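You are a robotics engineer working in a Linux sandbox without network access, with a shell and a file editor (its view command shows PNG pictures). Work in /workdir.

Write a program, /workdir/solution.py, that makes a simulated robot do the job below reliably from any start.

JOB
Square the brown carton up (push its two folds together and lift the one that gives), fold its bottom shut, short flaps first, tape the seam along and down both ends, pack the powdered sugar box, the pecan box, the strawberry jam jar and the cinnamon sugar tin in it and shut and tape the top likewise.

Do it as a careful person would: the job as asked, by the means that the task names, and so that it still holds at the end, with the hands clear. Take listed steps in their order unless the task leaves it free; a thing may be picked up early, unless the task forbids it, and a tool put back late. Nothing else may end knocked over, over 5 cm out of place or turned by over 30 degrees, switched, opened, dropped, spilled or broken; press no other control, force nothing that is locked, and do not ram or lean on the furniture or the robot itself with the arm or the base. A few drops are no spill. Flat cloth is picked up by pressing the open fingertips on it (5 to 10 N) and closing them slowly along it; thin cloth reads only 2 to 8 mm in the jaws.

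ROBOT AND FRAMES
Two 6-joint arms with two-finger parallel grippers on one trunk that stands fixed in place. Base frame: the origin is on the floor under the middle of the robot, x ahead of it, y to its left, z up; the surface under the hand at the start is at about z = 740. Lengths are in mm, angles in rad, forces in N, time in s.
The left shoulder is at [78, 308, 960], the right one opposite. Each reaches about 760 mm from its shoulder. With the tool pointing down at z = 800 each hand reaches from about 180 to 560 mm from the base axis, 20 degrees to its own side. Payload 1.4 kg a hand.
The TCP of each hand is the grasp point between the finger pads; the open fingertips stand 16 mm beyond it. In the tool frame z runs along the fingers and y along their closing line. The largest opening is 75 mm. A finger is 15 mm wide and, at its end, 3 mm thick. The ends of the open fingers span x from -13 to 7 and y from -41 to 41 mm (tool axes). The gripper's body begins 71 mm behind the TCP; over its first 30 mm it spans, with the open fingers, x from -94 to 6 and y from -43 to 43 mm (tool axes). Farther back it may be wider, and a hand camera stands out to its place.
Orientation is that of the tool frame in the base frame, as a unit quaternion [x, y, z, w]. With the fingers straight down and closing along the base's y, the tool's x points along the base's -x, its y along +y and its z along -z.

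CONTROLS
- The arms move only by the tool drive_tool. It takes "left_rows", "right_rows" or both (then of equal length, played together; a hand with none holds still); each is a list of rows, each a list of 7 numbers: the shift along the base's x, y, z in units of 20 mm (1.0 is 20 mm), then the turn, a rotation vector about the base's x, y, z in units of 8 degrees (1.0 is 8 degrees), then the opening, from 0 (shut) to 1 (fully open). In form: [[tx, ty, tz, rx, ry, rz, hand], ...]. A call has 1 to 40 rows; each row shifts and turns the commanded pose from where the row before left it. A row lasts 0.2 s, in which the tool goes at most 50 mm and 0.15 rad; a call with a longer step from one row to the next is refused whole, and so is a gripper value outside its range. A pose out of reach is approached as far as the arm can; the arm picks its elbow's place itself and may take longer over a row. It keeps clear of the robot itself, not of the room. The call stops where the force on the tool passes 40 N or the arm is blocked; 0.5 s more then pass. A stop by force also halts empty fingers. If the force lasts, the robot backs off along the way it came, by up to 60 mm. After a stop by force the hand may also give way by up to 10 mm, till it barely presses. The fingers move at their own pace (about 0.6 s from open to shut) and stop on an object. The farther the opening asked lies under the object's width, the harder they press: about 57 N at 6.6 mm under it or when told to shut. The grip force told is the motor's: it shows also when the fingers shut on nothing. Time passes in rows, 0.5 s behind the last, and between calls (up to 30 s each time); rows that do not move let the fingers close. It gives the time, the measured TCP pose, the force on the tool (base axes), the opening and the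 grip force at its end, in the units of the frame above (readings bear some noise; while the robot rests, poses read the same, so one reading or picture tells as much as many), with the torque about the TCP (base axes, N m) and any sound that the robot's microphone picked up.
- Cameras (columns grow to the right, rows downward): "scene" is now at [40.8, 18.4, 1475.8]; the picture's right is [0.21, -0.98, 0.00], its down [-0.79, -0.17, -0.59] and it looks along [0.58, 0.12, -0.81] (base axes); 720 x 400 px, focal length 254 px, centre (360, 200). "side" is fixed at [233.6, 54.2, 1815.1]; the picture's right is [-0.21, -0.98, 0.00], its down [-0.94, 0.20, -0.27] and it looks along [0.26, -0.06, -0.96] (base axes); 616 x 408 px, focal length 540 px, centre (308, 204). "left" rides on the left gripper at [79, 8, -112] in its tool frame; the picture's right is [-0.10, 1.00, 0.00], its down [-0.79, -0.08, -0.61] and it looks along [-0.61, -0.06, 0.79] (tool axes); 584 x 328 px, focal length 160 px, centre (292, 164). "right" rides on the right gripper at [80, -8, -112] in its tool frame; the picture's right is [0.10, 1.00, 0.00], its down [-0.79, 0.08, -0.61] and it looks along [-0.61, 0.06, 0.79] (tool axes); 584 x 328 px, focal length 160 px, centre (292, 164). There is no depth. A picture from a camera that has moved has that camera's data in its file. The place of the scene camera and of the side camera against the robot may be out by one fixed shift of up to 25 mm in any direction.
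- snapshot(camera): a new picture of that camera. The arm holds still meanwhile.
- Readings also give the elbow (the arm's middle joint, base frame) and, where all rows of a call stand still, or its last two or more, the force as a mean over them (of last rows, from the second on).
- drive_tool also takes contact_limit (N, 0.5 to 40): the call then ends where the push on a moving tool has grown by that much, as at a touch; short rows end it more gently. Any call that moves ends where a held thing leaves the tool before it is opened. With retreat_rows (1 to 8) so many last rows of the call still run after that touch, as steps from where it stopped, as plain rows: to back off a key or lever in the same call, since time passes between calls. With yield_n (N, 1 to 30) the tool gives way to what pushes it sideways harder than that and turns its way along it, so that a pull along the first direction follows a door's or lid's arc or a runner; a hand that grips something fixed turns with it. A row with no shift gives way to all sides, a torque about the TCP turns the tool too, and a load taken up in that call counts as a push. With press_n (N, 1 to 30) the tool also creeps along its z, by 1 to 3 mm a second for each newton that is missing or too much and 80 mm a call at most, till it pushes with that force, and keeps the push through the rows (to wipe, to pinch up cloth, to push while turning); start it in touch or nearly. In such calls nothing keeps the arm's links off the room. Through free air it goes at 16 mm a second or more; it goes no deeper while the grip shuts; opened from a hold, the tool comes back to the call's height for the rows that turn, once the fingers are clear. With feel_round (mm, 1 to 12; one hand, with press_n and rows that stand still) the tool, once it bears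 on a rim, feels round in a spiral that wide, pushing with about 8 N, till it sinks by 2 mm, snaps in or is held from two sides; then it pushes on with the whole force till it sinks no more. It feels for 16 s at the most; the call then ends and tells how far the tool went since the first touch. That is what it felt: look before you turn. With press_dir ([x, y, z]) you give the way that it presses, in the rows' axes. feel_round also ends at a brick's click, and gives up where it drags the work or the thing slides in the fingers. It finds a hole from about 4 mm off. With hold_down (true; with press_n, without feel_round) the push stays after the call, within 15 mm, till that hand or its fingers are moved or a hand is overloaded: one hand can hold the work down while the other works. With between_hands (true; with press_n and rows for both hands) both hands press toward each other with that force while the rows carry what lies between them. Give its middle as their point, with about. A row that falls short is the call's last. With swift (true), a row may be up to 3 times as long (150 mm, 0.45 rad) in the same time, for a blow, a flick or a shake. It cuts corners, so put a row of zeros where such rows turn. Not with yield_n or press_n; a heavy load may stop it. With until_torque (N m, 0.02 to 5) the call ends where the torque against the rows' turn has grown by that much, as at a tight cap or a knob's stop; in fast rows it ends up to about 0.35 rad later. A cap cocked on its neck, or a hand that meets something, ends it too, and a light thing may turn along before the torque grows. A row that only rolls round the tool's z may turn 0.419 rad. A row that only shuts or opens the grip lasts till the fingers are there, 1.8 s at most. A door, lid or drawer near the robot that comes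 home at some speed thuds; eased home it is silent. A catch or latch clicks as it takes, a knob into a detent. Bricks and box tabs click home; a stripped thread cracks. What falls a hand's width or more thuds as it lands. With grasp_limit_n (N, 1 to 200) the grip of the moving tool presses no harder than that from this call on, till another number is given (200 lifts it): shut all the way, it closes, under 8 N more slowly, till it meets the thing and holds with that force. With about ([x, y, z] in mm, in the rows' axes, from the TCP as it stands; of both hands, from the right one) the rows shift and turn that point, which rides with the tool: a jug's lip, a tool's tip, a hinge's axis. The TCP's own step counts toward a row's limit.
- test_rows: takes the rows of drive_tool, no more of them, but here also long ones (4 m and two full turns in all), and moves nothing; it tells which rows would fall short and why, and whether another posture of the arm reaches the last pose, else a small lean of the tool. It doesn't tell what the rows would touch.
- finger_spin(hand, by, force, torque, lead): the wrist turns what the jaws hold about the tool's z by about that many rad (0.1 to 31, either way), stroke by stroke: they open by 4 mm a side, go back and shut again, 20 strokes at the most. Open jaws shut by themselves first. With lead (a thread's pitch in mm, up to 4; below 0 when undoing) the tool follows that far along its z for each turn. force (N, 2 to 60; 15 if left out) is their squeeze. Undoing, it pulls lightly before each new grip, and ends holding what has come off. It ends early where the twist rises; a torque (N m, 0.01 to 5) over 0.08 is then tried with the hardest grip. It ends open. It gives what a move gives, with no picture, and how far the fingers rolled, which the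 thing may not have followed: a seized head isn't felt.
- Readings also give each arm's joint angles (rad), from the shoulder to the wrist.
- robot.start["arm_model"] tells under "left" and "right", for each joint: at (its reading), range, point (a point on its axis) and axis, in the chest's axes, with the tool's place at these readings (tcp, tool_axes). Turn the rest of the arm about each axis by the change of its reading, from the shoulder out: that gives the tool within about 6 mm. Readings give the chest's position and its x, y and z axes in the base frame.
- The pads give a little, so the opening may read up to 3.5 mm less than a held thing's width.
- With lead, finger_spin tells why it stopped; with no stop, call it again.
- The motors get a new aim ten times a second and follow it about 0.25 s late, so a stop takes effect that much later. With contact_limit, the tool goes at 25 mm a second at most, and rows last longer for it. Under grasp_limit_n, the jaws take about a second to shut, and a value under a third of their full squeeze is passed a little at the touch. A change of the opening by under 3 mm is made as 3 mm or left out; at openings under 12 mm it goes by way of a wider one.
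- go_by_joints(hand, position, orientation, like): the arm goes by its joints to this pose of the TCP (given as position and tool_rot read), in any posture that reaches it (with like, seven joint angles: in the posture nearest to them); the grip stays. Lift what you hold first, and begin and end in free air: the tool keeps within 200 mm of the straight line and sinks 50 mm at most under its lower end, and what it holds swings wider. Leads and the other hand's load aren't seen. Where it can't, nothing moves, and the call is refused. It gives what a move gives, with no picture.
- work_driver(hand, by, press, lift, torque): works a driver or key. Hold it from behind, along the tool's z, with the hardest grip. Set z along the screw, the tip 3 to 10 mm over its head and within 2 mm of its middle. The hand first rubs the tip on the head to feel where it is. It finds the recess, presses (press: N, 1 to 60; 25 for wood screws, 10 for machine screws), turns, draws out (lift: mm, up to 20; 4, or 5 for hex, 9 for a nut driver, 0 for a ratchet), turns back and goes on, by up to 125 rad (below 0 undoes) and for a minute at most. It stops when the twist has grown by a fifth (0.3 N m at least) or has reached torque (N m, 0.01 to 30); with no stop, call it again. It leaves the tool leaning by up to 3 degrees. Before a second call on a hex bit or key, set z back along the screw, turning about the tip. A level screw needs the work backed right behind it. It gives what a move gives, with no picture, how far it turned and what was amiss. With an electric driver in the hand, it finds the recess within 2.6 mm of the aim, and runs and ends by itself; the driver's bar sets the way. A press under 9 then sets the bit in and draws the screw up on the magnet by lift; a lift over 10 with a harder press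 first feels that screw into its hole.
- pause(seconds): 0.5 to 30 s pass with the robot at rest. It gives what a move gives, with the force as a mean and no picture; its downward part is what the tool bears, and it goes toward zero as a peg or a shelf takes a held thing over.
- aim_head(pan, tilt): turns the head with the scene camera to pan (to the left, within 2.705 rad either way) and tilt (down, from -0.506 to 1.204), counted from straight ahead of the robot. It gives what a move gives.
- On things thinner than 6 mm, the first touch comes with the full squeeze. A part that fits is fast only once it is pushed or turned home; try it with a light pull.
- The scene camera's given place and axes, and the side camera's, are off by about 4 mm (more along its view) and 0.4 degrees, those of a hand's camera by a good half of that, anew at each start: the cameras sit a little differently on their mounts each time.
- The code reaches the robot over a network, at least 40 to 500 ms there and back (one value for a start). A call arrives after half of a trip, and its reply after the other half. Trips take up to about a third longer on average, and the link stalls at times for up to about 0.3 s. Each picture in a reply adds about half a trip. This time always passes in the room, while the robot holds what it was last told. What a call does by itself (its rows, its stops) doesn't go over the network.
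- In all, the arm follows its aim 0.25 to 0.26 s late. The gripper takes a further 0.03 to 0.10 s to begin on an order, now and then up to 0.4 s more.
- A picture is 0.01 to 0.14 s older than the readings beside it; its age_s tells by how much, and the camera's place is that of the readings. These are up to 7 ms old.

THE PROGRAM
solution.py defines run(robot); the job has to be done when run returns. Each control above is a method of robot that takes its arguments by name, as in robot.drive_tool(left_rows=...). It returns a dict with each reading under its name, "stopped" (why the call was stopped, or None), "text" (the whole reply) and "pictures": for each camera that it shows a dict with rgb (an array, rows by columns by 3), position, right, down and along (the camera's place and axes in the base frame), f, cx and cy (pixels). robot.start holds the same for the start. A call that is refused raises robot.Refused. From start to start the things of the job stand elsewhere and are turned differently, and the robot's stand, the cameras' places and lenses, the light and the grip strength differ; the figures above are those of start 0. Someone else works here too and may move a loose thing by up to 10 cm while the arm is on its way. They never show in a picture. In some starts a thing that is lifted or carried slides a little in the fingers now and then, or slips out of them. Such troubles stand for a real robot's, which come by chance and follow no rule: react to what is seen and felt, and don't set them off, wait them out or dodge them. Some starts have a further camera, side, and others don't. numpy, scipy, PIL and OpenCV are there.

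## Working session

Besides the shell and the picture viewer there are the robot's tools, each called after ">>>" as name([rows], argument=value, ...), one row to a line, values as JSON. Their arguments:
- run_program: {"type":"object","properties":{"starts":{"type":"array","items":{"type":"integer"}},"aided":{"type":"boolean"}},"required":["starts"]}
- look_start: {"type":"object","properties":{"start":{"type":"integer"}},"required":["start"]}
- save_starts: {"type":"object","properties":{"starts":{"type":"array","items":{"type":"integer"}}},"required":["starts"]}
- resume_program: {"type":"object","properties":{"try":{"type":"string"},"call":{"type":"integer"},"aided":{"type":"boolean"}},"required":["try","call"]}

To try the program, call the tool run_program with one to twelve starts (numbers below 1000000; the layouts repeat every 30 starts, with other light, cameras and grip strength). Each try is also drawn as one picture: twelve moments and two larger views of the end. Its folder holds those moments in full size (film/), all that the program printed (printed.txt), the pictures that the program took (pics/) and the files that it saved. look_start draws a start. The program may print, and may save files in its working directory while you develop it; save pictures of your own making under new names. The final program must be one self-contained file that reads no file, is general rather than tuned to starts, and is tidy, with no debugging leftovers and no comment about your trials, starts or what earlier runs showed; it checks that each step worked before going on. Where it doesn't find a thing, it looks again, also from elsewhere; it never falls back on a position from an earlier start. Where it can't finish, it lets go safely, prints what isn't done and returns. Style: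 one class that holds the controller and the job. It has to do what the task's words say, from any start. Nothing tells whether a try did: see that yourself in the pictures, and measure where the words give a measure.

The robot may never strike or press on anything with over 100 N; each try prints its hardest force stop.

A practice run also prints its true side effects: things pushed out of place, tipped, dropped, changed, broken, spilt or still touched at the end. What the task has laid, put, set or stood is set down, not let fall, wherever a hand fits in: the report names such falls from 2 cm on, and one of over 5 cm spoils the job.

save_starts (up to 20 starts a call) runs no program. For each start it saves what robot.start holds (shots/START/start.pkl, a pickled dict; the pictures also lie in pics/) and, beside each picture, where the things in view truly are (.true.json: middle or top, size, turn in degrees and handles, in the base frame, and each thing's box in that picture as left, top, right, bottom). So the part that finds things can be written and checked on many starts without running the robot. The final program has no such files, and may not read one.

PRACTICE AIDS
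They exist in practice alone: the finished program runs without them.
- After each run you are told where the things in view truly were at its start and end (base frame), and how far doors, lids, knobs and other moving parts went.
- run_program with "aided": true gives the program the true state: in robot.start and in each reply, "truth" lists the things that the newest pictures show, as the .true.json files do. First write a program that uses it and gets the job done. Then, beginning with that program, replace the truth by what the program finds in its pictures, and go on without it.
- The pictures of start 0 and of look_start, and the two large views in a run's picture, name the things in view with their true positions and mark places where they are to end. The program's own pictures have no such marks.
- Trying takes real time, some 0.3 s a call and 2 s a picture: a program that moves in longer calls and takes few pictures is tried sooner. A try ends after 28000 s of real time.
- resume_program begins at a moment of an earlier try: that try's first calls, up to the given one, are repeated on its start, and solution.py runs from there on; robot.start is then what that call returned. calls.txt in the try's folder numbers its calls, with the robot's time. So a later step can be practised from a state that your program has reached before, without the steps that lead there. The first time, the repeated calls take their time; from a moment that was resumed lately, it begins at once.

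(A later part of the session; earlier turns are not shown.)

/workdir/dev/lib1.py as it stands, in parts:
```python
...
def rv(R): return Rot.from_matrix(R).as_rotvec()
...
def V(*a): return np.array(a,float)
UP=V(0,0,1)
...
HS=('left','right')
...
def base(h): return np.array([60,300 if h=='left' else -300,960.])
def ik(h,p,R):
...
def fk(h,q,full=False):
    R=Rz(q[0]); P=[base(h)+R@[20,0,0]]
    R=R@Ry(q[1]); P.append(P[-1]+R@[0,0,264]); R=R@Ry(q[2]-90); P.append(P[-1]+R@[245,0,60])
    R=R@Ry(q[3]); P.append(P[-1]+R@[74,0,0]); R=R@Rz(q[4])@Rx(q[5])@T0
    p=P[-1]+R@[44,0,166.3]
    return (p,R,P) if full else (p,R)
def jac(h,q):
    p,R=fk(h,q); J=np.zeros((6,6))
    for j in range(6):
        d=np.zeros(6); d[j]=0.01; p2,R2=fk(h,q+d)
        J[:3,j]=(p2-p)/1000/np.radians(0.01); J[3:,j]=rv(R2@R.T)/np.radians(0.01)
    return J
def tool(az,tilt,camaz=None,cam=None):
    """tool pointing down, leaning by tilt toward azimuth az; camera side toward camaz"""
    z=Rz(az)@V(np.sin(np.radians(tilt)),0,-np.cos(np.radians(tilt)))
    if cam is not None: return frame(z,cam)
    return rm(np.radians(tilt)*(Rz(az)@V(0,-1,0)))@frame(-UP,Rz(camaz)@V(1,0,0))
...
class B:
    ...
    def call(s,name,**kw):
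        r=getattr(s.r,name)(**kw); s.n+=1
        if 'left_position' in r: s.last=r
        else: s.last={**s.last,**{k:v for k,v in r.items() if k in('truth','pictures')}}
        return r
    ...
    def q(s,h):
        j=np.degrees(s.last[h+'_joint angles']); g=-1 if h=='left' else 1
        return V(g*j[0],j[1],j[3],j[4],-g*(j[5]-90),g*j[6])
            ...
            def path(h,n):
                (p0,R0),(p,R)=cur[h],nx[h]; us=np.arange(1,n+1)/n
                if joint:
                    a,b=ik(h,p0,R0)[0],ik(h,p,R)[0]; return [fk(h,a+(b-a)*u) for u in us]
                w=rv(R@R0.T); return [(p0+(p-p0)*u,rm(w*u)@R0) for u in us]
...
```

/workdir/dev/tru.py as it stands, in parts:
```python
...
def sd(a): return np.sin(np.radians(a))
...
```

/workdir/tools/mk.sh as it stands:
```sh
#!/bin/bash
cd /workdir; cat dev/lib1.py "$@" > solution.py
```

>>> resume_program(try="runs/049_start0", call=202, aided=true)

```text
start 0: the program ran to its end; ended at 360 s after 33 calls; force stops 0; side effects: brunch carton is still touched; brunch carton front bottom is still touched; brunch carton back is still touched; brunch carton back bottom is still touched; picture: runs/051_start0/film.png
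truly, at the start (base frame, mm): brown carton middle [454.0, -240.0, 742.0], turned -102.0 degrees; powdered sugar box middle [575.0, 171.0, 762.0], turned -152.0 degrees; brown carton inside top [405.0, -230.0, 813.0], turned -102.0 degrees; pecan box middle [491.0, 125.0, 760.0], turned -152.0 degrees; strawberry jam jar middle [622.0, 85.0, 766.0], turned -152.0 degrees; cinnamon sugar tin middle [538.0, 39.0, 764.0], turned -152.0 degrees; brown carton front bottom flap middle [364.0, -221.0, 742.0], turned to 0.0 degrees (shut 90.0, open 0.0); brown carton left bottom flap middle [374.0, -193.0, 748.0], turned to 0.0 degrees (shut 90.0, open 0.0); brown carton back bottom flap middle [335.0, -358.0, 751.0], turned to 0.0 degrees (shut 90.0, open 0.0); brown carton left wall middle [460.0, -211.0, 748.0], turned to 2.0 degrees (shut 90.0, open 0.0); brown carton back wall middle [424.0, -377.0, 751.0], turned to 178.0 degrees (shut 90.0, open 0.0); brown carton left top flap middle [545.0, -229.0, 748.0], turned to 0.0 degrees (shut 90.0, open 0.0); brown carton front top flap middle [543.0, -260.0, 742.0], turned to 0.0 degrees (shut 90.0, open 0.0); yellow napkin middle [486.0, 499.0, 764.0], its own corners [[453.0, 529.0, 741.0], [474.0, 381.0, 745.0], [515.0, 525.0, 799.0], [494.0, 623.0, 729.0]], 22% lying open; brown carton back top flap middle [514.0, -396.0, 751.0], turned to 0.0 degrees (shut 90.0, open 0.0); red tape gun middle [509.0, -581.0, 769.0], turned 13.0 degrees
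truly, at the end (base frame, mm): brown carton middle [406.0, -275.0, 866.0], turned -44.0 degrees; powdered sugar box middle [575.0, 171.0, 762.0], turned -152.0 degrees; brown carton inside top [457.0, -223.0, 916.0], turned -44.0 degrees; pecan box middle [491.0, 125.0, 760.0], turned -152.0 degrees; strawberry jam jar middle [622.0, 85.0, 766.0], turned -152.0 degrees; cinnamon sugar tin middle [538.0, 39.0, 764.0], turned -152.0 degrees; brown carton front bottom flap middle [421.0, -260.0, 951.0], turned to 36.0 degrees (shut 90.0, open 0.0); brown carton left bottom flap middle [410.0, -179.0, 920.0], turned to 87.6 degrees (shut 90.0, open 0.0); brown carton back wall middle [510.0, -175.0, 866.0], turned to 91.9 degrees (shut 90.0, open 0.0); brown carton back bottom flap middle [503.0, -182.0, 956.0], turned to 16.3 degrees (shut 90.0, open 0.0); brown carton left wall middle [386.0, -154.0, 866.0], turned to 88.1 degrees (shut 90.0, open 0.0); brown carton right bottom flap middle [506.0, -271.0, 920.0], turned to 86.9 degrees (shut 90.0, open 0.0); brown carton right wall middle [531.0, -296.0, 866.0], turned to 88.1 degrees (shut 90.0, open 0.0); brown carton back top flap middle [510.0, -176.0, 775.0], turned to 1.2 degrees (shut 90.0, open 0.0); brown carton left top flap middle [386.0, -154.0, 779.0], turned to -0.0 degrees (shut 90.0, open 0.0); brown carton front top flap middle [406.0, -275.0, 775.0], turned to -0.8 degrees (shut 90.0, open 0.0)
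truly, parts that move: brown carton front bottom flap turns from 90 (shut) to 0 (open) degrees: 0 at the start, -1.3 to 36 on the way, 36 at the end; brown carton left bottom flap turns from 90 (shut) to 0 (open) degrees: 0 at the start, 0 to 87.6 on the way, 87.6 at the end; brown carton back bottom flap turns from 90 (shut) to 0 (open) degrees: 0 at the start, 0 to 16.3 on the way, 16.3 at the end; brown carton left wall turns from 90 (shut) to 0 (open) degrees: 2 at the start, 2 to 88.3 on the way, 88.1 at the end; brown carton back wall turns from 90 (shut) to 0 (open) degrees: 178 at the start, 91.8 to 178 on the way, 91.9 at the end; brown carton left top flap turns from 90 (shut) to 0 (open) degrees: 0 at the start, 0 to 0 on the way, -0 at the end; brown carton front top flap turns from 90 (shut) to 0 (open) degrees: 0 at the start, -0.8 to 0.4 on the way, -0.8 at the end; brown carton back top flap turns from 90 (shut) to 0 (open) degrees: 0 at the start, 0 to 1.2 on the way, 1.2 at the end
   ~#203 th 87 c [ 444.5 -222.8  866.4] Xaz -58 up [   0. -100.   -0.] lB=86 rB=87 res0 
       l e [ 1.4 -0.1  1.2] F [-0.5 -0.   0.2] r e [-0.7  0.5 -1.3] F [ 0.1 -0.3  0.8]
   ~#211 th 87 c [ 444.5 -222.8  866.3] Xaz -58 up [  -0. -100.   -0.] lB=86 rB=87 res0 
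       l e [ -1.4  -0.9 -19.2] F [-1.8 -0.   3. ] r e [-0.5 -0.8  2. ] F [ 0.1  0.2 -1. ]
   ~#213 th 87 c [ 444.5 -222.8  866.3] Xaz -58 up [  -0. -100.   -0.] lB=86 rB=87 res0 
       22/34/3.0 15/58/3.0
       24/34/1.9 23/58/2.9
   ~#216 th 88 c [ 448.8 -222.1  866.3] Xaz -52 up [  -0. -100.    0.] bB=9 fB=16 lB=86 rB=87 res0 
       28/33/2.6 32/54/3.7
       32/33/3.9 36/50/4.4
   ~#219 th 88 c [ 457.  -226.5  866.3] Xaz -45 up [  -0. -100.    0.] bB=8 fB=23 lB=86 rB=87 res0 
       37/30/5.4 38/47/5.3
       43/27/6.7 41/44/6.3
   ~#222 th 88 c [ 457.  -226.5  866.3] Xaz -45 up [  -0. -100.    0.] bB=10 fB=25 lB=87 rB=87 res0 
       53/23/7.8 44/41/7.7
       57/22/8.1 48/38/9.2
   ~#225 th 88 c [ 457.1 -226.5  866.3] Xaz -45 up [  -0. -100.    0.] bB=11 fB=29 lB=87 rB=87 res1 
       66/19/8.2 55/30/10.0
       82/15/7.5 63/23/10.0
   ~#228 th 88 c [ 457.8 -225.5  866.3] Xaz -45 up [  -0. -100.    0.] bB=12 fB=31 lB=87 rB=87 res0 
       90/13/5.5 77/16/10.0
       112/11/3.7 113/10/10.0
   ~#231 th 88 c [ 458.2 -225.1  866.3] Xaz -44 up [  -0. -100.    0.] bB=14 fB=36 lB=88 rB=87 res1 
       l e [-13.7  41.9 -24.1] F [-0.5 -5.8 -7.6] r e [  0.3 -41.6  -3.8] F [ -1.5   5.7 -10.2]
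   ~#233 th 88 c [ 458.3 -225.   866.3] Xaz -44 up [  -0. -100.   -0.] bB=16 fB=36 lB=88 rB=87 res1
```

```bash
cd /workdir; cat > dev/e21.py <<'E'
def run(robot):
    b=B(robot); b.quiet=True; log=[]; rng=np.random.default_rng(1)
    def raw(Q,n):
        rows={}
        for h in HS:
            p0,R0=b.cmd[h]; q0=ik(h,p0,R0)[0]; rr=[]
            for u in np.arange(1,n+1)/n:
                p,R=fk(h,q0+(Q[h]-q0)*u); rr.append([*map(float,(p-p0)/20),*map(float,np.degrees(rv(R@R0.T))/8),1]); p0,R0=p,R
            rows[h+'_rows']=rr+[[0,0,0,0,0,0,1]]; b.cmd[h]=(p0,R0)
        r=b.call('drive_tool',**rows)
        if r['stopped'] or 'reach' in r['text']: print(r['stopped'],r['text'][-200:])
        log.append({h:(Q[h].copy(),b.q(h),r[h+'_ft_force'],r[h+'_torque']) for h in HS})
    for r,z,t in ((330,940,0),(420,960,25),(520,980,50),(620,980,65),(690,990,80),(560,1100,80),(480,930,30)):
        Q={h:ik(h,base(h)*V(1,1,0)+V(r,0,z),tool(0,t,camaz=180))[0] for h in HS}
        raw(Q,14)
        for k in range(2):
            s=rng.choice([-1,1],6)*4.; s[2]=-s[1]
            raw({h:Q[h]+s for h in HS},4); raw(Q,4); raw({h:Q[h]-s for h in HS},4); raw(Q,4)
    pickle.dump(log,open('id.pkl','wb'))
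E
python3 - <<'E'
import sys; sys.path.insert(0,'/workdir/dev')
from lib1 import *
for r,z,t in ((330,940,0),(420,960,25),(520,980,50),(620,980,65),(690,990,80),(560,1100,80),(480,930,30)):
    print(ik('left',V(60+r,300,z),tool(0,t,camaz=180)))
E
cat > dev/e0.py <<'E'
E
tools/mk.sh dev/e21.py
```

```text
(array([ 0. , 22.9, 86.1, 71. ,  0. ,  0. ]), np.float64(16.96489092650397))
(array([ 0. , 19.1, 87.6, 48.3,  0. ,  0. ]), np.float64(39.73480525459016))
(array([ 0. , 21. , 91.4, 17.5,  0. ,  0. ]), np.float64(67.66523335221932))
(array([ 0. , 35.7, 80.1, -0.9,  0. ,  0. ]), np.float64(56.38817961821225))
(array([  0. ,  48. ,  69.8, -17.9,   0. ,   0. ]), np.float64(46.06843533565681))
(array([  0. ,  13.3,  97.7, -11. ,   0. ,   0. ]), np.float64(70.27943981018839))
(array([ 0. , 28.9, 81.9, 39.2,  0. ,  0. ]), np.float64(48.82365812852864))
```

>>> run_program(starts=[0,7,45], aided=true)

```text
start 0: the program ran to its end; ended at 117 s after 63 calls; force stops 0; side effects: none; picture: runs/052_start0/film.png
truly, at the start (base frame, mm): brown carton middle [454.0, -240.0, 742.0], turned -102.0 degrees; powdered sugar box middle [575.0, 171.0, 762.0], turned -152.0 degrees; brown carton inside top [405.0, -230.0, 813.0], turned -102.0 degrees; pecan box middle [491.0, 125.0, 760.0], turned -152.0 degrees; strawberry jam jar middle [622.0, 85.0, 766.0], turned -152.0 degrees; cinnamon sugar tin middle [538.0, 39.0, 764.0], turned -152.0 degrees; brown carton front bottom flap middle [364.0, -221.0, 742.0], turned to 0.0 degrees (shut 90.0, open 0.0); brown carton left bottom flap middle [374.0, -193.0, 748.0], turned to 0.0 degrees (shut 90.0, open 0.0); brown carton back bottom flap middle [335.0, -358.0, 751.0], turned to 0.0 degrees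 (shut 90.0, open 0.0); brown carton left wall middle [460.0, -211.0, 748.0], turned to 2.0 degrees (shut 90.0, open 0.0); brown carton back wall middle [424.0, -377.0, 751.0], turned to 178.0 degrees (shut 90.0, open 0.0); brown carton left top flap middle [545.0, -229.0, 748.0], turned to 0.0 degrees (shut 90.0, open 0.0); brown carton front top flap middle [543.0, -260.0, 742.0], turned to 0.0 degrees (shut 90.0, open 0.0); yellow napkin middle [486.0, 499.0, 764.0], its own corners [[453.0, 529.0, 741.0], [474.0, 381.0, 745.0], [515.0, 525.0, 799.0], [494.0, 623.0, 729.0]], 22% lying open; brown carton back top flap middle [514.0, -396.0, 751.0], turned to 0.0 degrees (shut 90.0, open 0.0); red tape gun middle [509.0, -581.0, 769.0], turned 13.0 degrees
truly, at the end (base frame, mm): brown carton middle [454.0, -240.0, 742.0], turned -102.0 degrees; powdered sugar box middle [575.0, 171.0, 762.0], turned -152.0 degrees; brown carton inside top [405.0, -230.0, 813.0], turned -102.0 degrees; pecan box middle [491.0, 125.0, 760.0], turned -152.0 degrees; strawberry jam jar middle [622.0, 85.0, 766.0], turned -152.0 degrees; cinnamon sugar tin middle [538.0, 39.0, 764.0], turned -152.0 degrees; brown carton front top flap middle [543.0, -260.0, 742.0], turned to 0.0 degrees (shut 90.0, open 0.0); brown carton left top flap middle [545.0, -229.0, 748.0], turned to 0.0 degrees (shut 90.0, open 0.0); brown carton back top flap middle [514.0, -396.0, 751.0], turned to 0.0 degrees (shut 90.0, open 0.0); brown carton left wall middle [460.0, -211.0, 748.0], turned to 2.0 degrees (shut 90.0, open 0.0); brown carton back wall middle [424.0, -377.0, 751.0], turned to 178.0 degrees (shut 90.0, open 0.0); yellow napkin middle [486.0, 499.0, 764.0], its own corners [[453.0, 529.0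, 741.0], [474.0, 381.0, 745.0], [515.0, 525.0, 799.0], [494.0, 623.0, 729.0]], 22% lying open; toppings tray middle [556.0, 106.0, 746.0], turned -152.0 degrees; brown carton left bottom flap middle [374.0, -193.0, 748.0], turned to 0.0 degrees (shut 90.0, open 0.0); brown carton front bottom flap middle [364.0, -221.0, 742.0], turned to 0.0 degrees (shut 90.0, open 0.0); brown carton back bottom flap middle [335.0, -358.0, 751.0], turned to 0.0 degrees (shut 90.0, open 0.0)
truly, parts that move: brown carton front bottom flap turns from 90 (shut) to 0 (open) degrees: 0 at the start, 0 to 0 on the way, 0 at the end; brown carton left bottom flap turns from 90 (shut) to 0 (open) degrees: 0 at the start, 0 to 0 on the way, 0 at the end; brown carton back bottom flap turns from 90 (shut) to 0 (open) degrees: 0 at the start, 0 to 0 on the way, 0 at the end; brown carton left wall turns from 90 (shut) to 0 (open) degrees: 2 at the start, 2 to 2 on the way, 2 at the end; brown carton back wall turns from 90 (shut) to 0 (open) degrees: 178 at the start, 178 to 178 on the way, 178 at the end; brown carton left top flap turns from 90 (shut) to 0 (open) degrees: 0 at the start, 0 to 0 on the way, 0 at the end; brown carton front top flap turns from 90 (shut) to 0 (open) degrees: 0 at the start, 0 to 0 on the way, 0 at the end; brown carton back top flap turns from 90 (shut) to 0 (open) degrees: 0 at the start, 0 to 0 on the way, 0 at the end

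start 7: the program ran to its end; ended at 121 s after 63 calls; force stops 0; side effects: none; picture: runs/052_start7/film.png
truly, at the start (base frame, mm): brown carton middle [530.0, -87.0, 742.0], turned -92.0 degrees; powdered sugar box middle [538.0, 199.0, 762.0], turned 151.0 degrees; brown carton inside top [481.0, -85.0, 813.0], turned -92.0 degrees; pecan box middle [454.0, 245.0, 760.0], turned 151.0 degrees; strawberry jam jar middle [491.0, 113.0, 766.0], turned 151.0 degrees; cinnamon sugar tin middle [407.0, 159.0, 764.0], turned 151.0 degrees; brown carton front bottom flap middle [439.0, -83.0, 742.0], turned to 0.0 degrees (shut 90.0, open 0.0); brown carton left bottom flap middle [444.0, -53.0, 748.0], turned to 0.0 degrees (shut 90.0, open 0.0); brown carton back bottom flap middle [433.0, -223.0, 751.0], turned to 0.0 degrees (shut 90.0, open 0.0); yellow napkin middle [536.0, 599.0, 764.0], its own corners [[503.0, 629.0, 741.0], [524.0, 481.0, 745.0], [565.0, 625.0, 799.0], [544.0, 723.0, 729.0]], 22% lying open; brown carton left wall middle [531.0, -57.0, 748.0], turned to 2.0 degrees (shut 90.0, open 0.0); brown carton back wall middle [524.0, -226.0, 751.0], turned to 178.0 degrees (shut 90.0, open 0.0); brown carton left top flap middle [619.0, -60.0, 748.0], turned to 0.0 degrees (shut 90.0, open 0.0); brown carton front top flap middle [621.0, -90.0, 742.0], turned to 0.0 degrees (shut 90.0, open 0.0); brown carton back top flap middle [616.0, -230.0, 751.0], turned to 0.0 degrees (shut 90.0, open 0.0); toppings tray middle [473.0, 180.0, 746.0], turned 151.0 degrees
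truly, at the end (base frame, mm): brown carton middle [530.0, -87.0, 742.0], turned -92.0 degrees; powdered sugar box middle [538.0, 199.0, 762.0], turned 151.0 degrees; brown carton inside top [481.0, -85.0, 813.0], turned -92.0 degrees; pecan box middle [454.0, 245.0, 760.0], turned 151.0 degrees; strawberry jam jar middle [491.0, 113.0, 766.0], turned 151.0 degrees; cinnamon sugar tin middle [407.0, 159.0, 764.0], turned 151.0 degrees; brown carton back wall middle [524.0, -226.0, 751.0], turned to 178.0 degrees (shut 90.0, open 0.0); brown carton back top flap middle [616.0, -230.0, 751.0], turned to 0.0 degrees (shut 90.0, open 0.0); brown carton back bottom flap middle [433.0, -223.0, 751.0], turned to 0.0 degrees (shut 90.0, open 0.0); toppings tray middle [473.0, 180.0, 746.0], turned 151.0 degrees; red tape gun middle [519.0, -486.0, 769.0], turned 13.0 degrees; brown carton front top flap middle [621.0, -90.0, 742.0], turned to 0.0 degrees (shut 90.0, open 0.0); brown carton left wall middle [531.0, -57.0, 748.0], turned to 2.0 degrees (shut 90.0, open 0.0); brown carton front bottom flap middle [439.0, -83.0, 742.0], turned to 0.0 degrees (shut 90.0, open 0.0); brown carton left top flap middle [619.0, -60.0, 748.0], turned to 0.0 degrees (shut 90.0, open 0.0); brown carton left bottom flap middle [444.0, -53.0, 748.0], turned to 0.0 degrees (shut 90.0, open 0.0)
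truly, parts that move: brown carton front bottom flap turns from 90 (shut) to 0 (open) degrees: 0 at the start, 0 to 0 on the way, 0 at the end; brown carton left bottom flap turns from 90 (shut) to 0 (open) degrees: 0 at the start, 0 to 0 on the way, 0 at the end; brown carton back bottom flap turns from 90 (shut) to 0 (open) degrees: 0 at the start, 0 to 0 on the way, 0 at the end; brown carton left wall turns from 90 (shut) to 0 (open) degrees: 2 at the start, 2 to 2 on the way, 2 at the end; brown carton back wall turns from 90 (shut) to 0 (open) degrees: 178 at the start, 178 to 178 on the way, 178 at the end; brown carton left top flap turns from 90 (shut) to 0 (open) degrees: 0 at the start, 0 to 0 on the way, 0 at the end; brown carton front top flap turns from 90 (shut) to 0 (open) degrees: 0 at the start, 0 to 0 on the way, 0 at the end; brown carton back top flap turns from 90 (shut) to 0 (open) degrees: 0 at the start, 0 to 0 on the way, 0 at the end

start 45: the program ran to its end; ended at 119 s after 63 calls; force stops 0; side effects: none; picture: runs/052_start45/film.png
truly, at the start (base frame, mm): powdered sugar box middle [597.0, 20.0, 762.0], turned 85.0 degrees; brown carton inside top [442.0, -154.0, 813.0], turned -90.0 degrees; pecan box middle [605.0, 115.0, 760.0], turned 85.0 degrees; strawberry jam jar middle [499.0, 27.0, 766.0], turned 85.0 degrees; cinnamon sugar tin middle [507.0, 123.0, 764.0], turned 85.0 degrees; brown carton front bottom flap middle [400.0, -154.0, 742.0], turned to 0.0 degrees (shut 90.0, open 0.0); brown carton left bottom flap middle [404.0, -124.0, 748.0], turned to 0.0 degrees (shut 90.0, open 0.0); brown carton back bottom flap middle [399.0, -294.0, 751.0], turned to 0.0 degrees (shut 90.0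, open 0.0); brown carton left wall middle [492.0, -124.0, 748.0], turned to 2.0 degrees (shut 90.0, open 0.0); brown carton back wall middle [490.0, -294.0, 751.0], turned to 178.0 degrees (shut 90.0, open 0.0); brown carton left top flap middle [579.0, -125.0, 748.0], turned to 0.0 degrees (shut 90.0, open 0.0); brown carton front top flap middle [583.0, -155.0, 742.0], turned to 0.0 degrees (shut 90.0, open 0.0); toppings tray middle [553.0, 71.0, 746.0], turned 85.0 degrees; brown carton back top flap middle [582.0, -295.0, 751.0], turned to 0.0 degrees (shut 90.0, open 0.0); red tape gun middle [556.0, -492.0, 769.0], turned 9.0 degrees
truly, at the end (base frame, mm): powdered sugar box middle [597.0, 20.0, 762.0], turned 85.0 degrees; brown carton inside top [442.0, -154.0, 813.0], turned -90.0 degrees; pecan box middle [605.0, 115.0, 760.0], turned 85.0 degrees; strawberry jam jar middle [499.0, 27.0, 766.0], turned 85.0 degrees; cinnamon sugar tin middle [507.0, 123.0, 764.0], turned 85.0 degrees; brown carton back top flap middle [582.0, -295.0, 751.0], turned to 0.0 degrees (shut 90.0, open 0.0); brown carton back wall middle [490.0, -294.0, 751.0], turned to 178.0 degrees (shut 90.0, open 0.0); brown carton back bottom flap middle [399.0, -294.0, 751.0], turned to 0.0 degrees (shut 90.0, open 0.0); brown carton front top flap middle [583.0, -155.0, 742.0], turned to 0.0 degrees (shut 90.0, open 0.0); red tape gun middle [556.0, -492.0, 769.0], turned 9.0 degrees; brown carton left top flap middle [579.0, -125.0, 748.0], turned to 0.0 degrees (shut 90.0, open 0.0); brown carton left wall middle [492.0, -124.0, 748.0], turned to 2.0 degrees (shut 90.0, open 0.0); brown carton front bottom flap middle [400.0, -154.0, 742.0], turned to 0.0 degrees (shut 90.0,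 open 0.0); toppings tray middle [553.0, 71.0, 746.0], turned 85.0 degrees; brown carton left bottom flap middle [404.0, -124.0, 748.0], turned to 0.0 degrees (shut 90.0, open 0.0); yellow napkin middle [536.0, 599.0, 764.0], its own corners [[503.0, 629.0, 741.0], [524.0, 481.0, 745.0], [565.0, 625.0, 799.0], [544.0, 723.0, 729.0]], 22% lying open
truly, parts that move: brown carton front bottom flap turns from 90 (shut) to 0 (open) degrees: 0 at the start, 0 to 0 on the way, 0 at the end; brown carton left bottom flap turns from 90 (shut) to 0 (open) degrees: 0 at the start, 0 to 0 on the way, 0 at the end; brown carton back bottom flap turns from 90 (shut) to 0 (open) degrees: 0 at the start, 0 to 0 on the way, 0 at the end; brown carton left wall turns from 90 (shut) to 0 (open) degrees: 2 at the start, 2 to 2 on the way, 2 at the end; brown carton back wall turns from 90 (shut) to 0 (open) degrees: 178 at the start, 178 to 178 on the way, 178 at the end; brown carton left top flap turns from 90 (shut) to 0 (open) degrees: 0 at the start, 0 to 0 on the way, 0 at the end; brown carton front top flap turns from 90 (shut) to 0 (open) degrees: 0 at the start, 0 to 0 on the way, 0 at the end; brown carton back top flap turns from 90 (shut) to 0 (open) degrees: 0 at the start, 0 to 0 on the way, 0 at the end
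```

```bash
cd /workdir; ls runs | tail -4; tail -5 solution.py
```

```text
051_start0
052_start0
052_start45
052_start7
        raw(Q,14)
        for k in range(2):
            s=rng.choice([-1,1],6)*4.; s[2]=-s[1]
            raw({h:Q[h]+s for h in HS},4); raw(Q,4); raw({h:Q[h]-s for h in HS},4); raw(Q,4)
    pickle.dump(log,open('id.pkl','wb'))
```

```bash
cd /workdir; cat > dev/an1.py <<'E'
import sys,pickle; sys.path.insert(0,'/workdir/dev')
from lib1 import *
np.set_printoptions(precision=2)
for st in (0,7,45):
    L=pickle.load(open(f'runs/052_start{st}/id.pkl','rb'))
    for h in HS:
        qc=np.array([l[h][0] for l in L]); q=np.array([l[h][1] for l in L]); e=qc-q; s=np.sign(np.diff(qc,axis=0,prepend=qc[:1]))
        print(st,h)
        for k in range(7):
            i=np.arange(k*9+1,k*9+9); fr=[];of=[];sd=[]
            for j in range(6):
                a=e[i,j][s[i,j]>0]; b=e[i,j][s[i,j]<0]; fr.append((a.mean()-b.mean())/2); of.append((a.mean()+b.mean())/2); sd.append(max(a.std(),b.std()))
            if st==0 or k in(0,4): print('  ',k,'fr',np.array(fr),'off',np.array(of),'sd',np.array(sd))
E
python3 dev/an1.py
```

```text
0 left
   0 fr [0.32 1.54 1.08 1.12 0.89 0.85] off [-0.01 -0.24 -0.1  -0.03  0.04 -0.09] sd [0.13 0.18 0.21 0.22 0.14 0.16]
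   1 fr [0.34 1.48 1.09 1.34 0.95 0.89] off [-0.   -0.32 -0.06 -0.02  0.01  0.04] sd [0.12 0.23 0.16 0.11 0.13 0.11]
   2 fr [0.35 1.62 1.06 1.48 0.86 0.82] off [ 0.04 -0.35 -0.03  0.06  0.01  0.02] sd [0.14 0.13 0.18 0.18 0.11 0.15]
   3 fr [0.27 1.89 1.16 1.42 1.03 0.93] off [ 0.04 -0.46  0.08 -0.07 -0.08  0.  ] sd [0.09 0.05 0.28 0.27 0.12 0.09]
   4 fr [0.22 1.9  1.24 1.53 0.92 0.9 ] off [ 0.01 -0.34 -0.06 -0.01 -0.06 -0.01] sd [0.05 0.09 0.25 0.35 0.15 0.09]
   5 fr [0.32 1.55 1.15 1.57 0.86 0.88] off [ 0.01 -0.31 -0.1  -0.01 -0.02 -0.09] sd [0.1  0.11 0.17 0.2  0.23 0.08]
   6 fr [0.27 1.76 1.06 1.41 0.83 0.94] off [-0.04 -0.23 -0.21  0.03  0.05 -0.03] sd [0.05 0.1  0.22 0.18 0.12 0.07]
0 right
   0 fr [0.38 1.46 1.09 1.36 1.22 0.87] off [-0.01 -0.07 -0.42  0.17 -0.02  0.04] sd [0.1  0.15 0.24 0.19 0.13 0.08]
   1 fr [0.35 1.54 1.15 1.37 1.33 0.91] off [ 0.04 -0.21 -0.24  0.12 -0.03  0.04] sd [0.11 0.2  0.24 0.18 0.2  0.15]
   2 fr [0.35 1.67 1.2  1.46 1.26 0.93] off [ 0.07 -0.31 -0.23  0.28 -0.12  0.01] sd [0.08 0.15 0.17 0.27 0.12 0.03]
   3 fr [0.28 1.88 1.28 1.66 1.24 0.92] off [ 0.03 -0.39 -0.09  0.13 -0.09  0.05] sd [0.05 0.08 0.24 0.3  0.12 0.12]
   4 fr [0.27 1.92 1.21 1.54 1.18 0.9 ] off [ 0.1  -0.45  0.09 -0.14 -0.2   0.  ] sd [0.1  0.16 0.14 0.15 0.15 0.07]
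   5 fr [0.33 1.58 1.27 1.6  1.18 0.85] off [ 0.06 -0.32 -0.23  0.21 -0.1   0.03] sd [0.1  0.12 0.22 0.23 0.13 0.14]
   6 fr [0.35 1.71 0.98 1.49 1.31 0.92] off [ 0.04 -0.23 -0.17  0.09 -0.07 -0.01] sd [0.08 0.15 0.22 0.21 0.11 0.1 ]
7 left
   0 fr [0.42 1.6  1.01 1.49 0.92 0.83] off [ 0.04 -0.26 -0.13 -0.05 -0.05  0.04] sd [0.11 0.19 0.21 0.16 0.15 0.18]
   4 fr [0.28 1.9  1.26 1.79 1.06 0.9 ] off [ 0.06 -0.54  0.11 -0.14 -0.05 -0.05] sd [0.05 0.34 0.3  0.19 0.16 0.11]
7 right
   0 fr [0.34 1.56 1.03 1.41 0.83 0.97] off [ 0.03 -0.21 -0.24 -0.01 -0.07  0.03] sd [0.12 0.19 0.21 0.16 0.1  0.15]
   4 fr [0.29 1.89 1.15 1.67 0.99 1.03] off [ 0.01 -0.24 -0.18 -0.    0.02  0.  ] sd [0.08 0.14 0.28 0.26 0.23 0.07]
45 left
   0 fr [0.5  1.51 1.   0.98 1.13 0.72] off [ 0.04 -0.26 -0.1   0.03 -0.03  0.08] sd [0.06 0.14 0.15 0.21 0.08 0.08]
   4 fr [0.37 1.95 1.21 1.43 1.23 0.74] off [ 0.06 -0.55  0.26 -0.14 -0.17  0.  ] sd [0.12 0.18 0.1  0.16 0.22 0.06]
45 right
   0 fr [0.46 1.47 1.05 1.06 0.9  1.02] off [-0.01 -0.27 -0.06 -0.19  0.06  0.05] sd [0.08 0.15 0.15 0.14 0.15 0.09]
   4 fr [0.35 1.83 1.26 1.43 1.04 1.04] off [ 0.01 -0.42 -0.04 -0.05 -0.05  0.04] sd [0.06 0.25 0.29 0.28 0.19 0.15]
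```

```bash
cd /workdir; cat > dev/an2.py <<'E'
import sys,pickle; sys.path.insert(0,'/workdir/dev')
from lib1 import *
np.set_printoptions(precision=3)
def lever(h,q):
    """gravity moment about each joint, in units of hand-mass x metres"""
    p,R,P=fk(h,q,True); com=p+R@V(-40,0,-115); J=jac(h,q); ax=J[3:].T
    O=[base(h),P[0],P[1],P[2],P[3],P[3]]
    M=[((P[0]+P[1])/2,1.3,1),((P[1]+P[2])/2,1.0,2),((P[2]+P[3])/2,0.5,3),(com,1.0,5)]
    return np.array([sum(m*np.cross(c-O[j],-UP)@ax[j]/1000 for c,m,k in M if j<=k) for j in range(6)])
X=[];E=[];S=[];ID=[];Q=[]
for st in (0,7,45):
    L=pickle.load(open(f'runs/052_start{st}/id.pkl','rb'))
    for h in HS:
        qc=np.array([l[h][0] for l in L]); q=np.array([l[h][1] for l in L]); s=np.sign(np.diff(qc,axis=0,prepend=qc[:1]))
        for i in range(len(L)):
            if i%9: X.append(lever(h,q[i])); E.append(qc[i]-q[i]); S.append(s[i]); ID.append((st,h)); Q.append(q[i])
X,E,S,Q=map(np.array,(X,E,S,Q))
for j in range(6):
    A=np.c_[S[:,j],S[:,j]*np.abs(X[:,j]),X[:,j],np.ones(len(X))] if j else np.c_[S[:,j],S[:,j]*np.abs(X[:,1])]
    w=np.linalg.lstsq(A,E[:,j],rcond=None)[0]; print(j,w,'rms',(A@w-E[:,j]).std().round(2),'range',X[:,j].min().round(2),X[:,j].max().round(2))
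i=[k for k,d in enumerate(ID) if d==(0,'left')][24:40]
print(np.c_[Q[i,1:4],S[i,1:4],E[i,1:4]].round(2))
E
python3 dev/an2.py
cat > dev/e22.py <<'E'
def run(robot):
    b=B(robot); b.quiet=True; log=[]
    def raw(Q,n,hold=1):
        rows={}
        for h in HS:
            p0,R0=b.cmd[h]; q0=ik(h,p0,R0)[0]; rr=[]
            for u in np.arange(1,n+1)/n:
                p,R=fk(h,q0+(Q[h]-q0)*u); rr.append([*map(float,(p-p0)/20),*map(float,np.degrees(rv(R@R0.T))/8),1]); p0,R0=p,R
            rows[h+'_rows']=rr+[[0,0,0,0,0,0,1]]*hold; b.cmd[h]=(p0,R0)
        r=b.call('drive_tool',**rows)
        log.append({h:(Q[h].copy(),b.q(h),r[h+'_ft_force'],r[h+'_torque']) for h in HS})
    Q={h:ik(h,base(h)*V(1,1,0)+V(600,0,980),tool(0,60,camaz=180))[0] for h in HS}; s=V(1,-1,1,-1,1,1)
    raw({h:Q[h]-6*s for h in HS},14); raw(Q,6,0); raw(Q,1,0); raw(Q,1,10)
    for k in [*np.arange(.5,6.1,.5),*np.arange(5.5,-.1,-.5)]: raw({h:Q[h]-k*s for h in HS},1,0)
    for a in (2.5,-2.1,1.7,-1.3,0.9,-0.5,0): raw({h:Q[h]-a*s for h in HS},1,0)
    pickle.dump(log,open('id.pkl','wb')); robot.aim_head(pan=-2.6,tilt=-0.5)
E
tools/mk.sh dev/e22.py
```

```text
0 [ 0.598 -0.249] rms 0.1 range -0.0 0.0
1 [ 0.771  0.951 -0.35  -0.003] rms 0.17 range 0.78 1.27
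2 [ 0.257  1.446  0.928 -0.614] rms 0.24 range 0.49 0.64
3 [ 1.23   2.255  0.168 -0.015] rms 0.27 range -0.01 0.14
4 [ 0.994 47.039 31.802 -0.058] rms 0.2 range -0.0 0.0
5 [  0.891  54.97  112.456   0.016] rms 0.15 range -0.0 0.0
[[ 34.09  82.79  -3.32  -1.     1.    -1.    -2.37   1.36  -1.54]
 [ 34.32  81.47  -2.52   1.    -1.     1.     1.4   -1.33   1.66]
 [ 38.22  77.52   1.6    1.    -1.     1.     1.5   -1.37   1.53]
 [ 37.99  79.18   0.4   -1.     1.    -1.    -2.27   0.97  -1.27]
 [ 34.09  82.62  -3.09  -1.     1.    -1.    -2.37   1.53  -1.77]
 [ 34.32  81.02  -2.12   1.    -1.     1.     1.4   -0.87   1.25]
 [ 38.27  76.89   2.18   1.    -1.     1.     1.44  -0.74   0.96]
 [ 38.1   79.01   0.52  -1.     1.    -1.    -2.38   1.14  -1.38]
 [ 50.42  67.09 -15.18   1.    -1.     1.     1.61  -1.26   1.32]
 [ 50.19  68.7  -16.5   -1.     1.    -1.    -2.16   1.13  -1.36]
 [ 46.29  72.48 -20.    -1.     1.    -1.    -2.26   1.35  -1.87]
 [ 46.52  71.51 -19.71   1.    -1.     1.     1.51  -1.68   1.85]
 [ 46.41  72.88 -20.68  -1.     1.    -1.    -2.38   0.95  -1.18]
 [ 46.52  71.1  -19.71   1.    -1.     1.     1.51  -1.28   1.85]
 [ 50.42  66.81 -14.9    1.    -1.     1.     1.61  -0.98   1.03]
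 [ 50.19  68.53 -16.1   -1.     1.    -1.    -2.16   1.3   -1.76]]
```

>>> run_program(starts=[0], aided=true)

```text
start 0: the program crashed; ended at 30 s after 30 calls; force stops 0; side effects: none; picture: runs/053_start0/film.png
truly, at the start (base frame, mm): brown carton middle [454.0, -240.0, 742.0], turned -102.0 degrees; powdered sugar box middle [575.0, 171.0, 762.0], turned -152.0 degrees; brown carton inside top [405.0, -230.0, 813.0], turned -102.0 degrees; pecan box middle [491.0, 125.0, 760.0], turned -152.0 degrees; strawberry jam jar middle [622.0, 85.0, 766.0], turned -152.0 degrees; cinnamon sugar tin middle [538.0, 39.0, 764.0], turned -152.0 degrees; brown carton front bottom flap middle [364.0, -221.0, 742.0], turned to 0.0 degrees (shut 90.0, open 0.0); brown carton left bottom flap middle [374.0, -193.0, 748.0], turned to 0.0 degrees (shut 90.0, open 0.0); brown carton back bottom flap middle [335.0, -358.0, 751.0], turned to 0.0 degrees (shut 90.0, open 0.0); brown carton left wall middle [460.0, -211.0, 748.0], turned to 2.0 degrees (shut 90.0, open 0.0); brown carton back wall middle [424.0, -377.0, 751.0], turned to 178.0 degrees (shut 90.0, open 0.0); brown carton left top flap middle [545.0, -229.0, 748.0], turned to 0.0 degrees (shut 90.0, open 0.0); brown carton front top flap middle [543.0, -260.0, 742.0], turned to 0.0 degrees (shut 90.0, open 0.0); yellow napkin middle [486.0, 499.0, 764.0], its own corners [[453.0, 529.0, 741.0], [474.0, 381.0, 745.0], [515.0, 525.0, 799.0], [494.0, 623.0, 729.0]], 22% lying open; brown carton back top flap middle [514.0, -396.0, 751.0], turned to 0.0 degrees (shut 90.0, open 0.0); red tape gun middle [509.0, -581.0, 769.0], turned 13.0 degrees
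truly, at the end (base frame, mm): brown carton middle [454.0, -240.0, 742.0], turned -102.0 degrees; powdered sugar box middle [575.0, 171.0, 762.0], turned -152.0 degrees; brown carton inside top [405.0, -230.0, 813.0], turned -102.0 degrees; pecan box middle [491.0, 125.0, 760.0], turned -152.0 degrees; strawberry jam jar middle [622.0, 85.0, 766.0], turned -152.0 degrees; cinnamon sugar tin middle [538.0, 39.0, 764.0], turned -152.0 degrees; carton leaflet middle [807.0, -213.0, 873.0], turned -90.0 degrees; brown carton front top flap middle [543.0, -260.0, 742.0], turned to 0.0 degrees (shut 90.0, open 0.0); brown carton left top flap middle [545.0, -229.0, 748.0], turned to 0.0 degrees (shut 90.0, open 0.0); brown carton back top flap middle [514.0, -396.0, 751.0], turned to 0.0 degrees (shut 90.0, open 0.0); toppings tray middle [556.0, 106.0, 746.0], turned -152.0 degrees; brown carton left wall middle [460.0, -211.0, 748.0], turned to 2.0 degrees (shut 90.0, open 0.0); brown carton back wall middle [424.0, -377.0, 751.0], turned to 178.0 degrees (shut 90.0, open 0.0); red tape gun middle [509.0, -581.0, 769.0], turned 13.0 degrees; yellow napkin middle [486.0, 499.0, 764.0], its own corners [[453.0, 529.0, 741.0], [474.0, 381.0, 745.0], [515.0, 525.0, 799.0], [494.0, 623.0, 729.0]], 22% lying open; brown carton left bottom flap middle [374.0, -193.0, 748.0], turned to 0.0 degrees (shut 90.0, open 0.0)
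truly, parts that move: brown carton front bottom flap turns from 90 (shut) to 0 (open) degrees: 0 at the start, 0 to 0 on the way, 0 at the end; brown carton left bottom flap turns from 90 (shut) to 0 (open) degrees: 0 at the start, 0 to 0 on the way, 0 at the end; brown carton back bottom flap turns from 90 (shut) to 0 (open) degrees: 0 at the start, 0 to 0 on the way, 0 at the end; brown carton left wall turns from 90 (shut) to 0 (open) degrees: 2 at the start, 2 to 2 on the way, 2 at the end; brown carton back wall turns from 90 (shut) to 0 (open) degrees: 178 at the start, 178 to 178 on the way, 178 at the end; brown carton left top flap turns from 90 (shut) to 0 (open) degrees: 0 at the start, 0 to 0 on the way, 0 at the end; brown carton front top flap turns from 90 (shut) to 0 (open) degrees: 0 at the start, 0 to 0 on the way, 0 at the end; brown carton back top flap turns from 90 (shut) to 0 (open) degrees: 0 at the start, 0 to 0 on the way, 0 at the end
Traceback (most recent call last):
  File "solution.py", line 198, in run
    for a in (2.5,-2.1,1.7,-1.3,0.9,-0.5,0): raw({h:Q[h]-a*s for h in HS},1,0)
                                             ~~~^^^^^^^^^^^^^^^^^^^^^^^^^^^^^^
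  File "solution.py", line 193, in raw
    r=b.call('drive_tool',**rows)
  File "solution.py", line 69, in call
    r=getattr(s.r,name)(**kw); s.n+=1
Refused: row 1 steps farther than a row can; nothing moved
```

```bash
cd /workdir; sed -i 's/for a in (2.5,-2.1,1.7,-1.3,0.9,-0.5,0): raw({h:Q\[h\]-a\*s for h in HS},1,0)/for a in (2.5,-2.1,1.7,-1.3,0.9,-0.5,0): raw({h:Q[h]-a*s for h in HS},3,0)/' dev/e22.py; tools/mk.sh dev/e22.py; grep -c ',3,0)' solution.py
```

```text
1
```

>>> run_program(starts=[0], aided=true)

```text
start 0: the program ran to its end; ended at 41 s after 36 calls; force stops 0; side effects: none; picture: runs/054_start0/film.png
truly, at the start (base frame, mm): brown carton middle [454.0, -240.0, 742.0], turned -102.0 degrees; powdered sugar box middle [575.0, 171.0, 762.0], turned -152.0 degrees; brown carton inside top [405.0, -230.0, 813.0], turned -102.0 degrees; pecan box middle [491.0, 125.0, 760.0], turned -152.0 degrees; strawberry jam jar middle [622.0, 85.0, 766.0], turned -152.0 degrees; cinnamon sugar tin middle [538.0, 39.0, 764.0], turned -152.0 degrees; brown carton front bottom flap middle [364.0, -221.0, 742.0], turned to 0.0 degrees (shut 90.0, open 0.0); brown carton left bottom flap middle [374.0, -193.0, 748.0], turned to 0.0 degrees (shut 90.0, open 0.0); brown carton back bottom flap middle [335.0, -358.0, 751.0], turned to 0.0 degrees (shut 90.0, open 0.0); brown carton left wall middle [460.0, -211.0, 748.0], turned to 2.0 degrees (shut 90.0, open 0.0); brown carton back wall middle [424.0, -377.0, 751.0], turned to 178.0 degrees (shut 90.0, open 0.0); brown carton left top flap middle [545.0, -229.0, 748.0], turned to 0.0 degrees (shut 90.0, open 0.0); brown carton front top flap middle [543.0, -260.0, 742.0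], turned to 0.0 degrees (shut 90.0, open 0.0); yellow napkin middle [486.0, 499.0, 764.0], its own corners [[453.0, 529.0, 741.0], [474.0, 381.0, 745.0], [515.0, 525.0, 799.0], [494.0, 623.0, 729.0]], 22% lying open; brown carton back top flap middle [514.0, -396.0, 751.0], turned to 0.0 degrees (shut 90.0, open 0.0); red tape gun middle [509.0, -581.0, 769.0], turned 13.0 degrees
truly, at the end (base frame, mm): brown carton middle [454.0, -240.0, 742.0], turned -102.0 degrees; powdered sugar box middle [575.0, 171.0, 762.0], turned -152.0 degrees; brown carton inside top [405.0, -230.0, 813.0], turned -102.0 degrees; pecan box middle [491.0, 125.0, 760.0], turned -152.0 degrees; strawberry jam jar middle [622.0, 85.0, 766.0], turned -152.0 degrees; cinnamon sugar tin middle [538.0, 39.0, 764.0], turned -152.0 degrees; carton leaflet middle [807.0, -213.0, 873.0], turned -90.0 degrees; brown carton left top flap middle [545.0, -229.0, 748.0], turned to 0.0 degrees (shut 90.0, open 0.0); brown carton front top flap middle [543.0, -260.0, 742.0], turned to 0.0 degrees (shut 90.0, open 0.0); brown carton back top flap middle [514.0, -396.0, 751.0], turned to 0.0 degrees (shut 90.0, open 0.0); brown carton left wall middle [460.0, -211.0, 748.0], turned to 2.0 degrees (shut 90.0, open 0.0); toppings tray middle [556.0, 106.0, 746.0], turned -152.0 degrees; brown carton back wall middle [424.0, -377.0, 751.0], turned to 178.0 degrees (shut 90.0, open 0.0); yellow napkin middle [486.0, 499.0, 764.0], its own corners [[453.0, 529.0, 741.0], [474.0, 381.0, 745.0], [515.0, 525.0, 799.0], [494.0, 623.0, 729.0]], 22% lying open; red tape gun middle [509.0, -581.0, 769.0], turned 13.0 degrees; brown carton left bottom flap middle [374.0, -193.0, 748.0], turned to 0.0 degrees (shut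 90.0, open 0.0)
truly, parts that move: brown carton front bottom flap turns from 90 (shut) to 0 (open) degrees: 0 at the start, 0 to 0 on the way, 0 at the end; brown carton left bottom flap turns from 90 (shut) to 0 (open) degrees: 0 at the start, 0 to 0 on the way, 0 at the end; brown carton back bottom flap turns from 90 (shut) to 0 (open) degrees: 0 at the start, 0 to 0 on the way, 0 at the end; brown carton left wall turns from 90 (shut) to 0 (open) degrees: 2 at the start, 2 to 2 on the way, 2 at the end; brown carton back wall turns from 90 (shut) to 0 (open) degrees: 178 at the start, 178 to 178 on the way, 178 at the end; brown carton left top flap turns from 90 (shut) to 0 (open) degrees: 0 at the start, 0 to 0 on the way, 0 at the end; brown carton front top flap turns from 90 (shut) to 0 (open) degrees: 0 at the start, 0 to 0 on the way, 0 at the end; brown carton back top flap turns from 90 (shut) to 0 (open) degrees: 0 at the start, 0 to 0 on the way, 0 at the end
```

```bash
cd /workdir; python3 - <<'E'
import pickle,numpy as np
np.set_printoptions(precision=2,suppress=True,linewidth=170)
L=pickle.load(open('runs/054_start0/id.pkl','rb')); s=np.array([1,-1,1,-1,1,1]); Q=L[1]['left'][0]
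for l in L[1:]: print(((l['left'][0]-Q)*s)[0].round(1),(l['left'][1]-Q)*s,l['left'][2])
E
```

```text
0.0 [-0.29 -2.05 -1.32 -1.88 -0.91 -0.97] [11.7, -0.5, 1.4]
0.0 [-0.29 -2.05 -1.15 -1.71 -0.68 -0.8 ] [11.1, -1.0, 0.5]
0.0 [-0.17 -2.05 -1.03 -1.71 -0.68 -0.8 ] [11.0, -0.2, 0.8]
-0.5 [-0.52 -2.05 -1.03 -1.48 -0.79 -0.8 ] [5.7, 0.1, -0.3]
-1.0 [-0.57 -2.05 -1.03 -1.48 -0.91 -0.92] [3.9, 0.4, -0.2]
-1.5 [-1.2  -2.05 -1.03 -1.48 -1.02 -0.92] [1.2, -0.1, -0.5]
-2.0 [-1.6  -2.05 -1.03 -1.59 -1.08 -1.09] [-5.9, 0.4, -2.5]
-2.5 [-2.12 -2.17 -1.15 -1.59 -1.48 -1.89] [-8.6, 1.3, -2.8]
-3.0 [-2.69 -2.17 -1.84 -1.82 -2.11 -2.29] [-8.5, 0.6, -2.7]
-3.5 [-3.09 -2.17 -2.24 -2.28 -2.91 -2.81] [-8.4, 1.8, -1.8]
-4.0 [-3.72 -2.34 -2.52 -2.4  -3.03 -3.21] [-10.7, 1.7, -1.3]
-4.5 [-4.13 -2.97 -3.04 -3.03 -3.48 -3.61] [-11.7, 0.8, -2.5]
-5.0 [-4.81 -3.26 -3.44 -3.49 -3.83 -4.13] [-11.0, 1.2, -2.4]
-5.5 [-5.33 -3.66 -3.73 -4.   -4.29 -4.7 ] [-12.2, 1.7, -1.6]
-6.0 [-5.67 -4.34 -4.64 -4.69 -4.8  -5.21] [-10.4, 1.1, -1.5]
-5.5 [-5.61 -4.34 -4.64 -4.69 -4.97 -5.33] [-7.5, 0.6, -0.8]
-5.0 [-5.39 -4.34 -4.64 -4.69 -4.92 -5.21] [-2.4, 0.2, 0.9]
-4.5 [-4.98 -4.34 -4.64 -4.69 -4.8  -5.21] [-3.9, -0.3, -0.3]
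-4.0 [-4.41 -4.34 -4.64 -4.69 -4.8  -5.1 ] [0.8, -0.8, 0.1]
-3.5 [-3.9  -4.23 -4.53 -4.69 -4.4  -4.41] [7.6, -1.2, 0.3]
-3.0 [-3.5  -4.23 -4.07 -4.29 -3.48 -4.01] [8.3, -1.1, 1.8]
-2.5 [-2.81 -4.23 -3.33 -3.89 -3.48 -3.5 ] [9.2, -0.4, 0.6]
-2.0 [-2.41 -4.12 -3.33 -3.83 -3.08 -2.92] [11.1, -0.9, 0.0]
-1.5 [-2.01 -4.06 -2.64 -3.08 -2.28 -2.52] [11.9, -0.6, -0.2]
-1.0 [-1.32 -3.43 -2.24 -2.51 -1.99 -1.78] [10.7, 0.5, 0.9]
-0.5 [-0.97 -2.85 -1.72 -2.23 -1.31 -1.6 ] [10.9, 0.1, -0.3]
0.0 [-0.29 -2.34 -1.03 -1.48 -1.08 -0.92] [11.3, -1.2, 1.6]
-2.5 [-2.29 -2.45 -1.03 -1.31 -1.48 -1.6 ] [-5.1, 1.2, -2.6]
2.1 [1.89 0.18 1.14 0.41 1.1  0.92] [10.2, 0.0, 1.5]
-1.7 [-1.6  -0.05 -0.46 -0.11 -0.5  -0.69] [-9.4, 0.3, -1.8]
1.3 [0.97 0.07 0.46 0.01 0.58 0.29] [8.3, 0.1, 1.9]
-0.9 [-0.8  -0.05  0.46  0.01  0.18 -0.  ] [-7.5, 0.0, -1.4]
0.5 [ 0.17 -0.05  0.23  0.01  0.01  0.11] [4.9, 0.6, -0.2]
0.0 [-0.   -0.05  0.23  0.01  0.01 -0.  ] [0.2, 0.6, 0.3]
```

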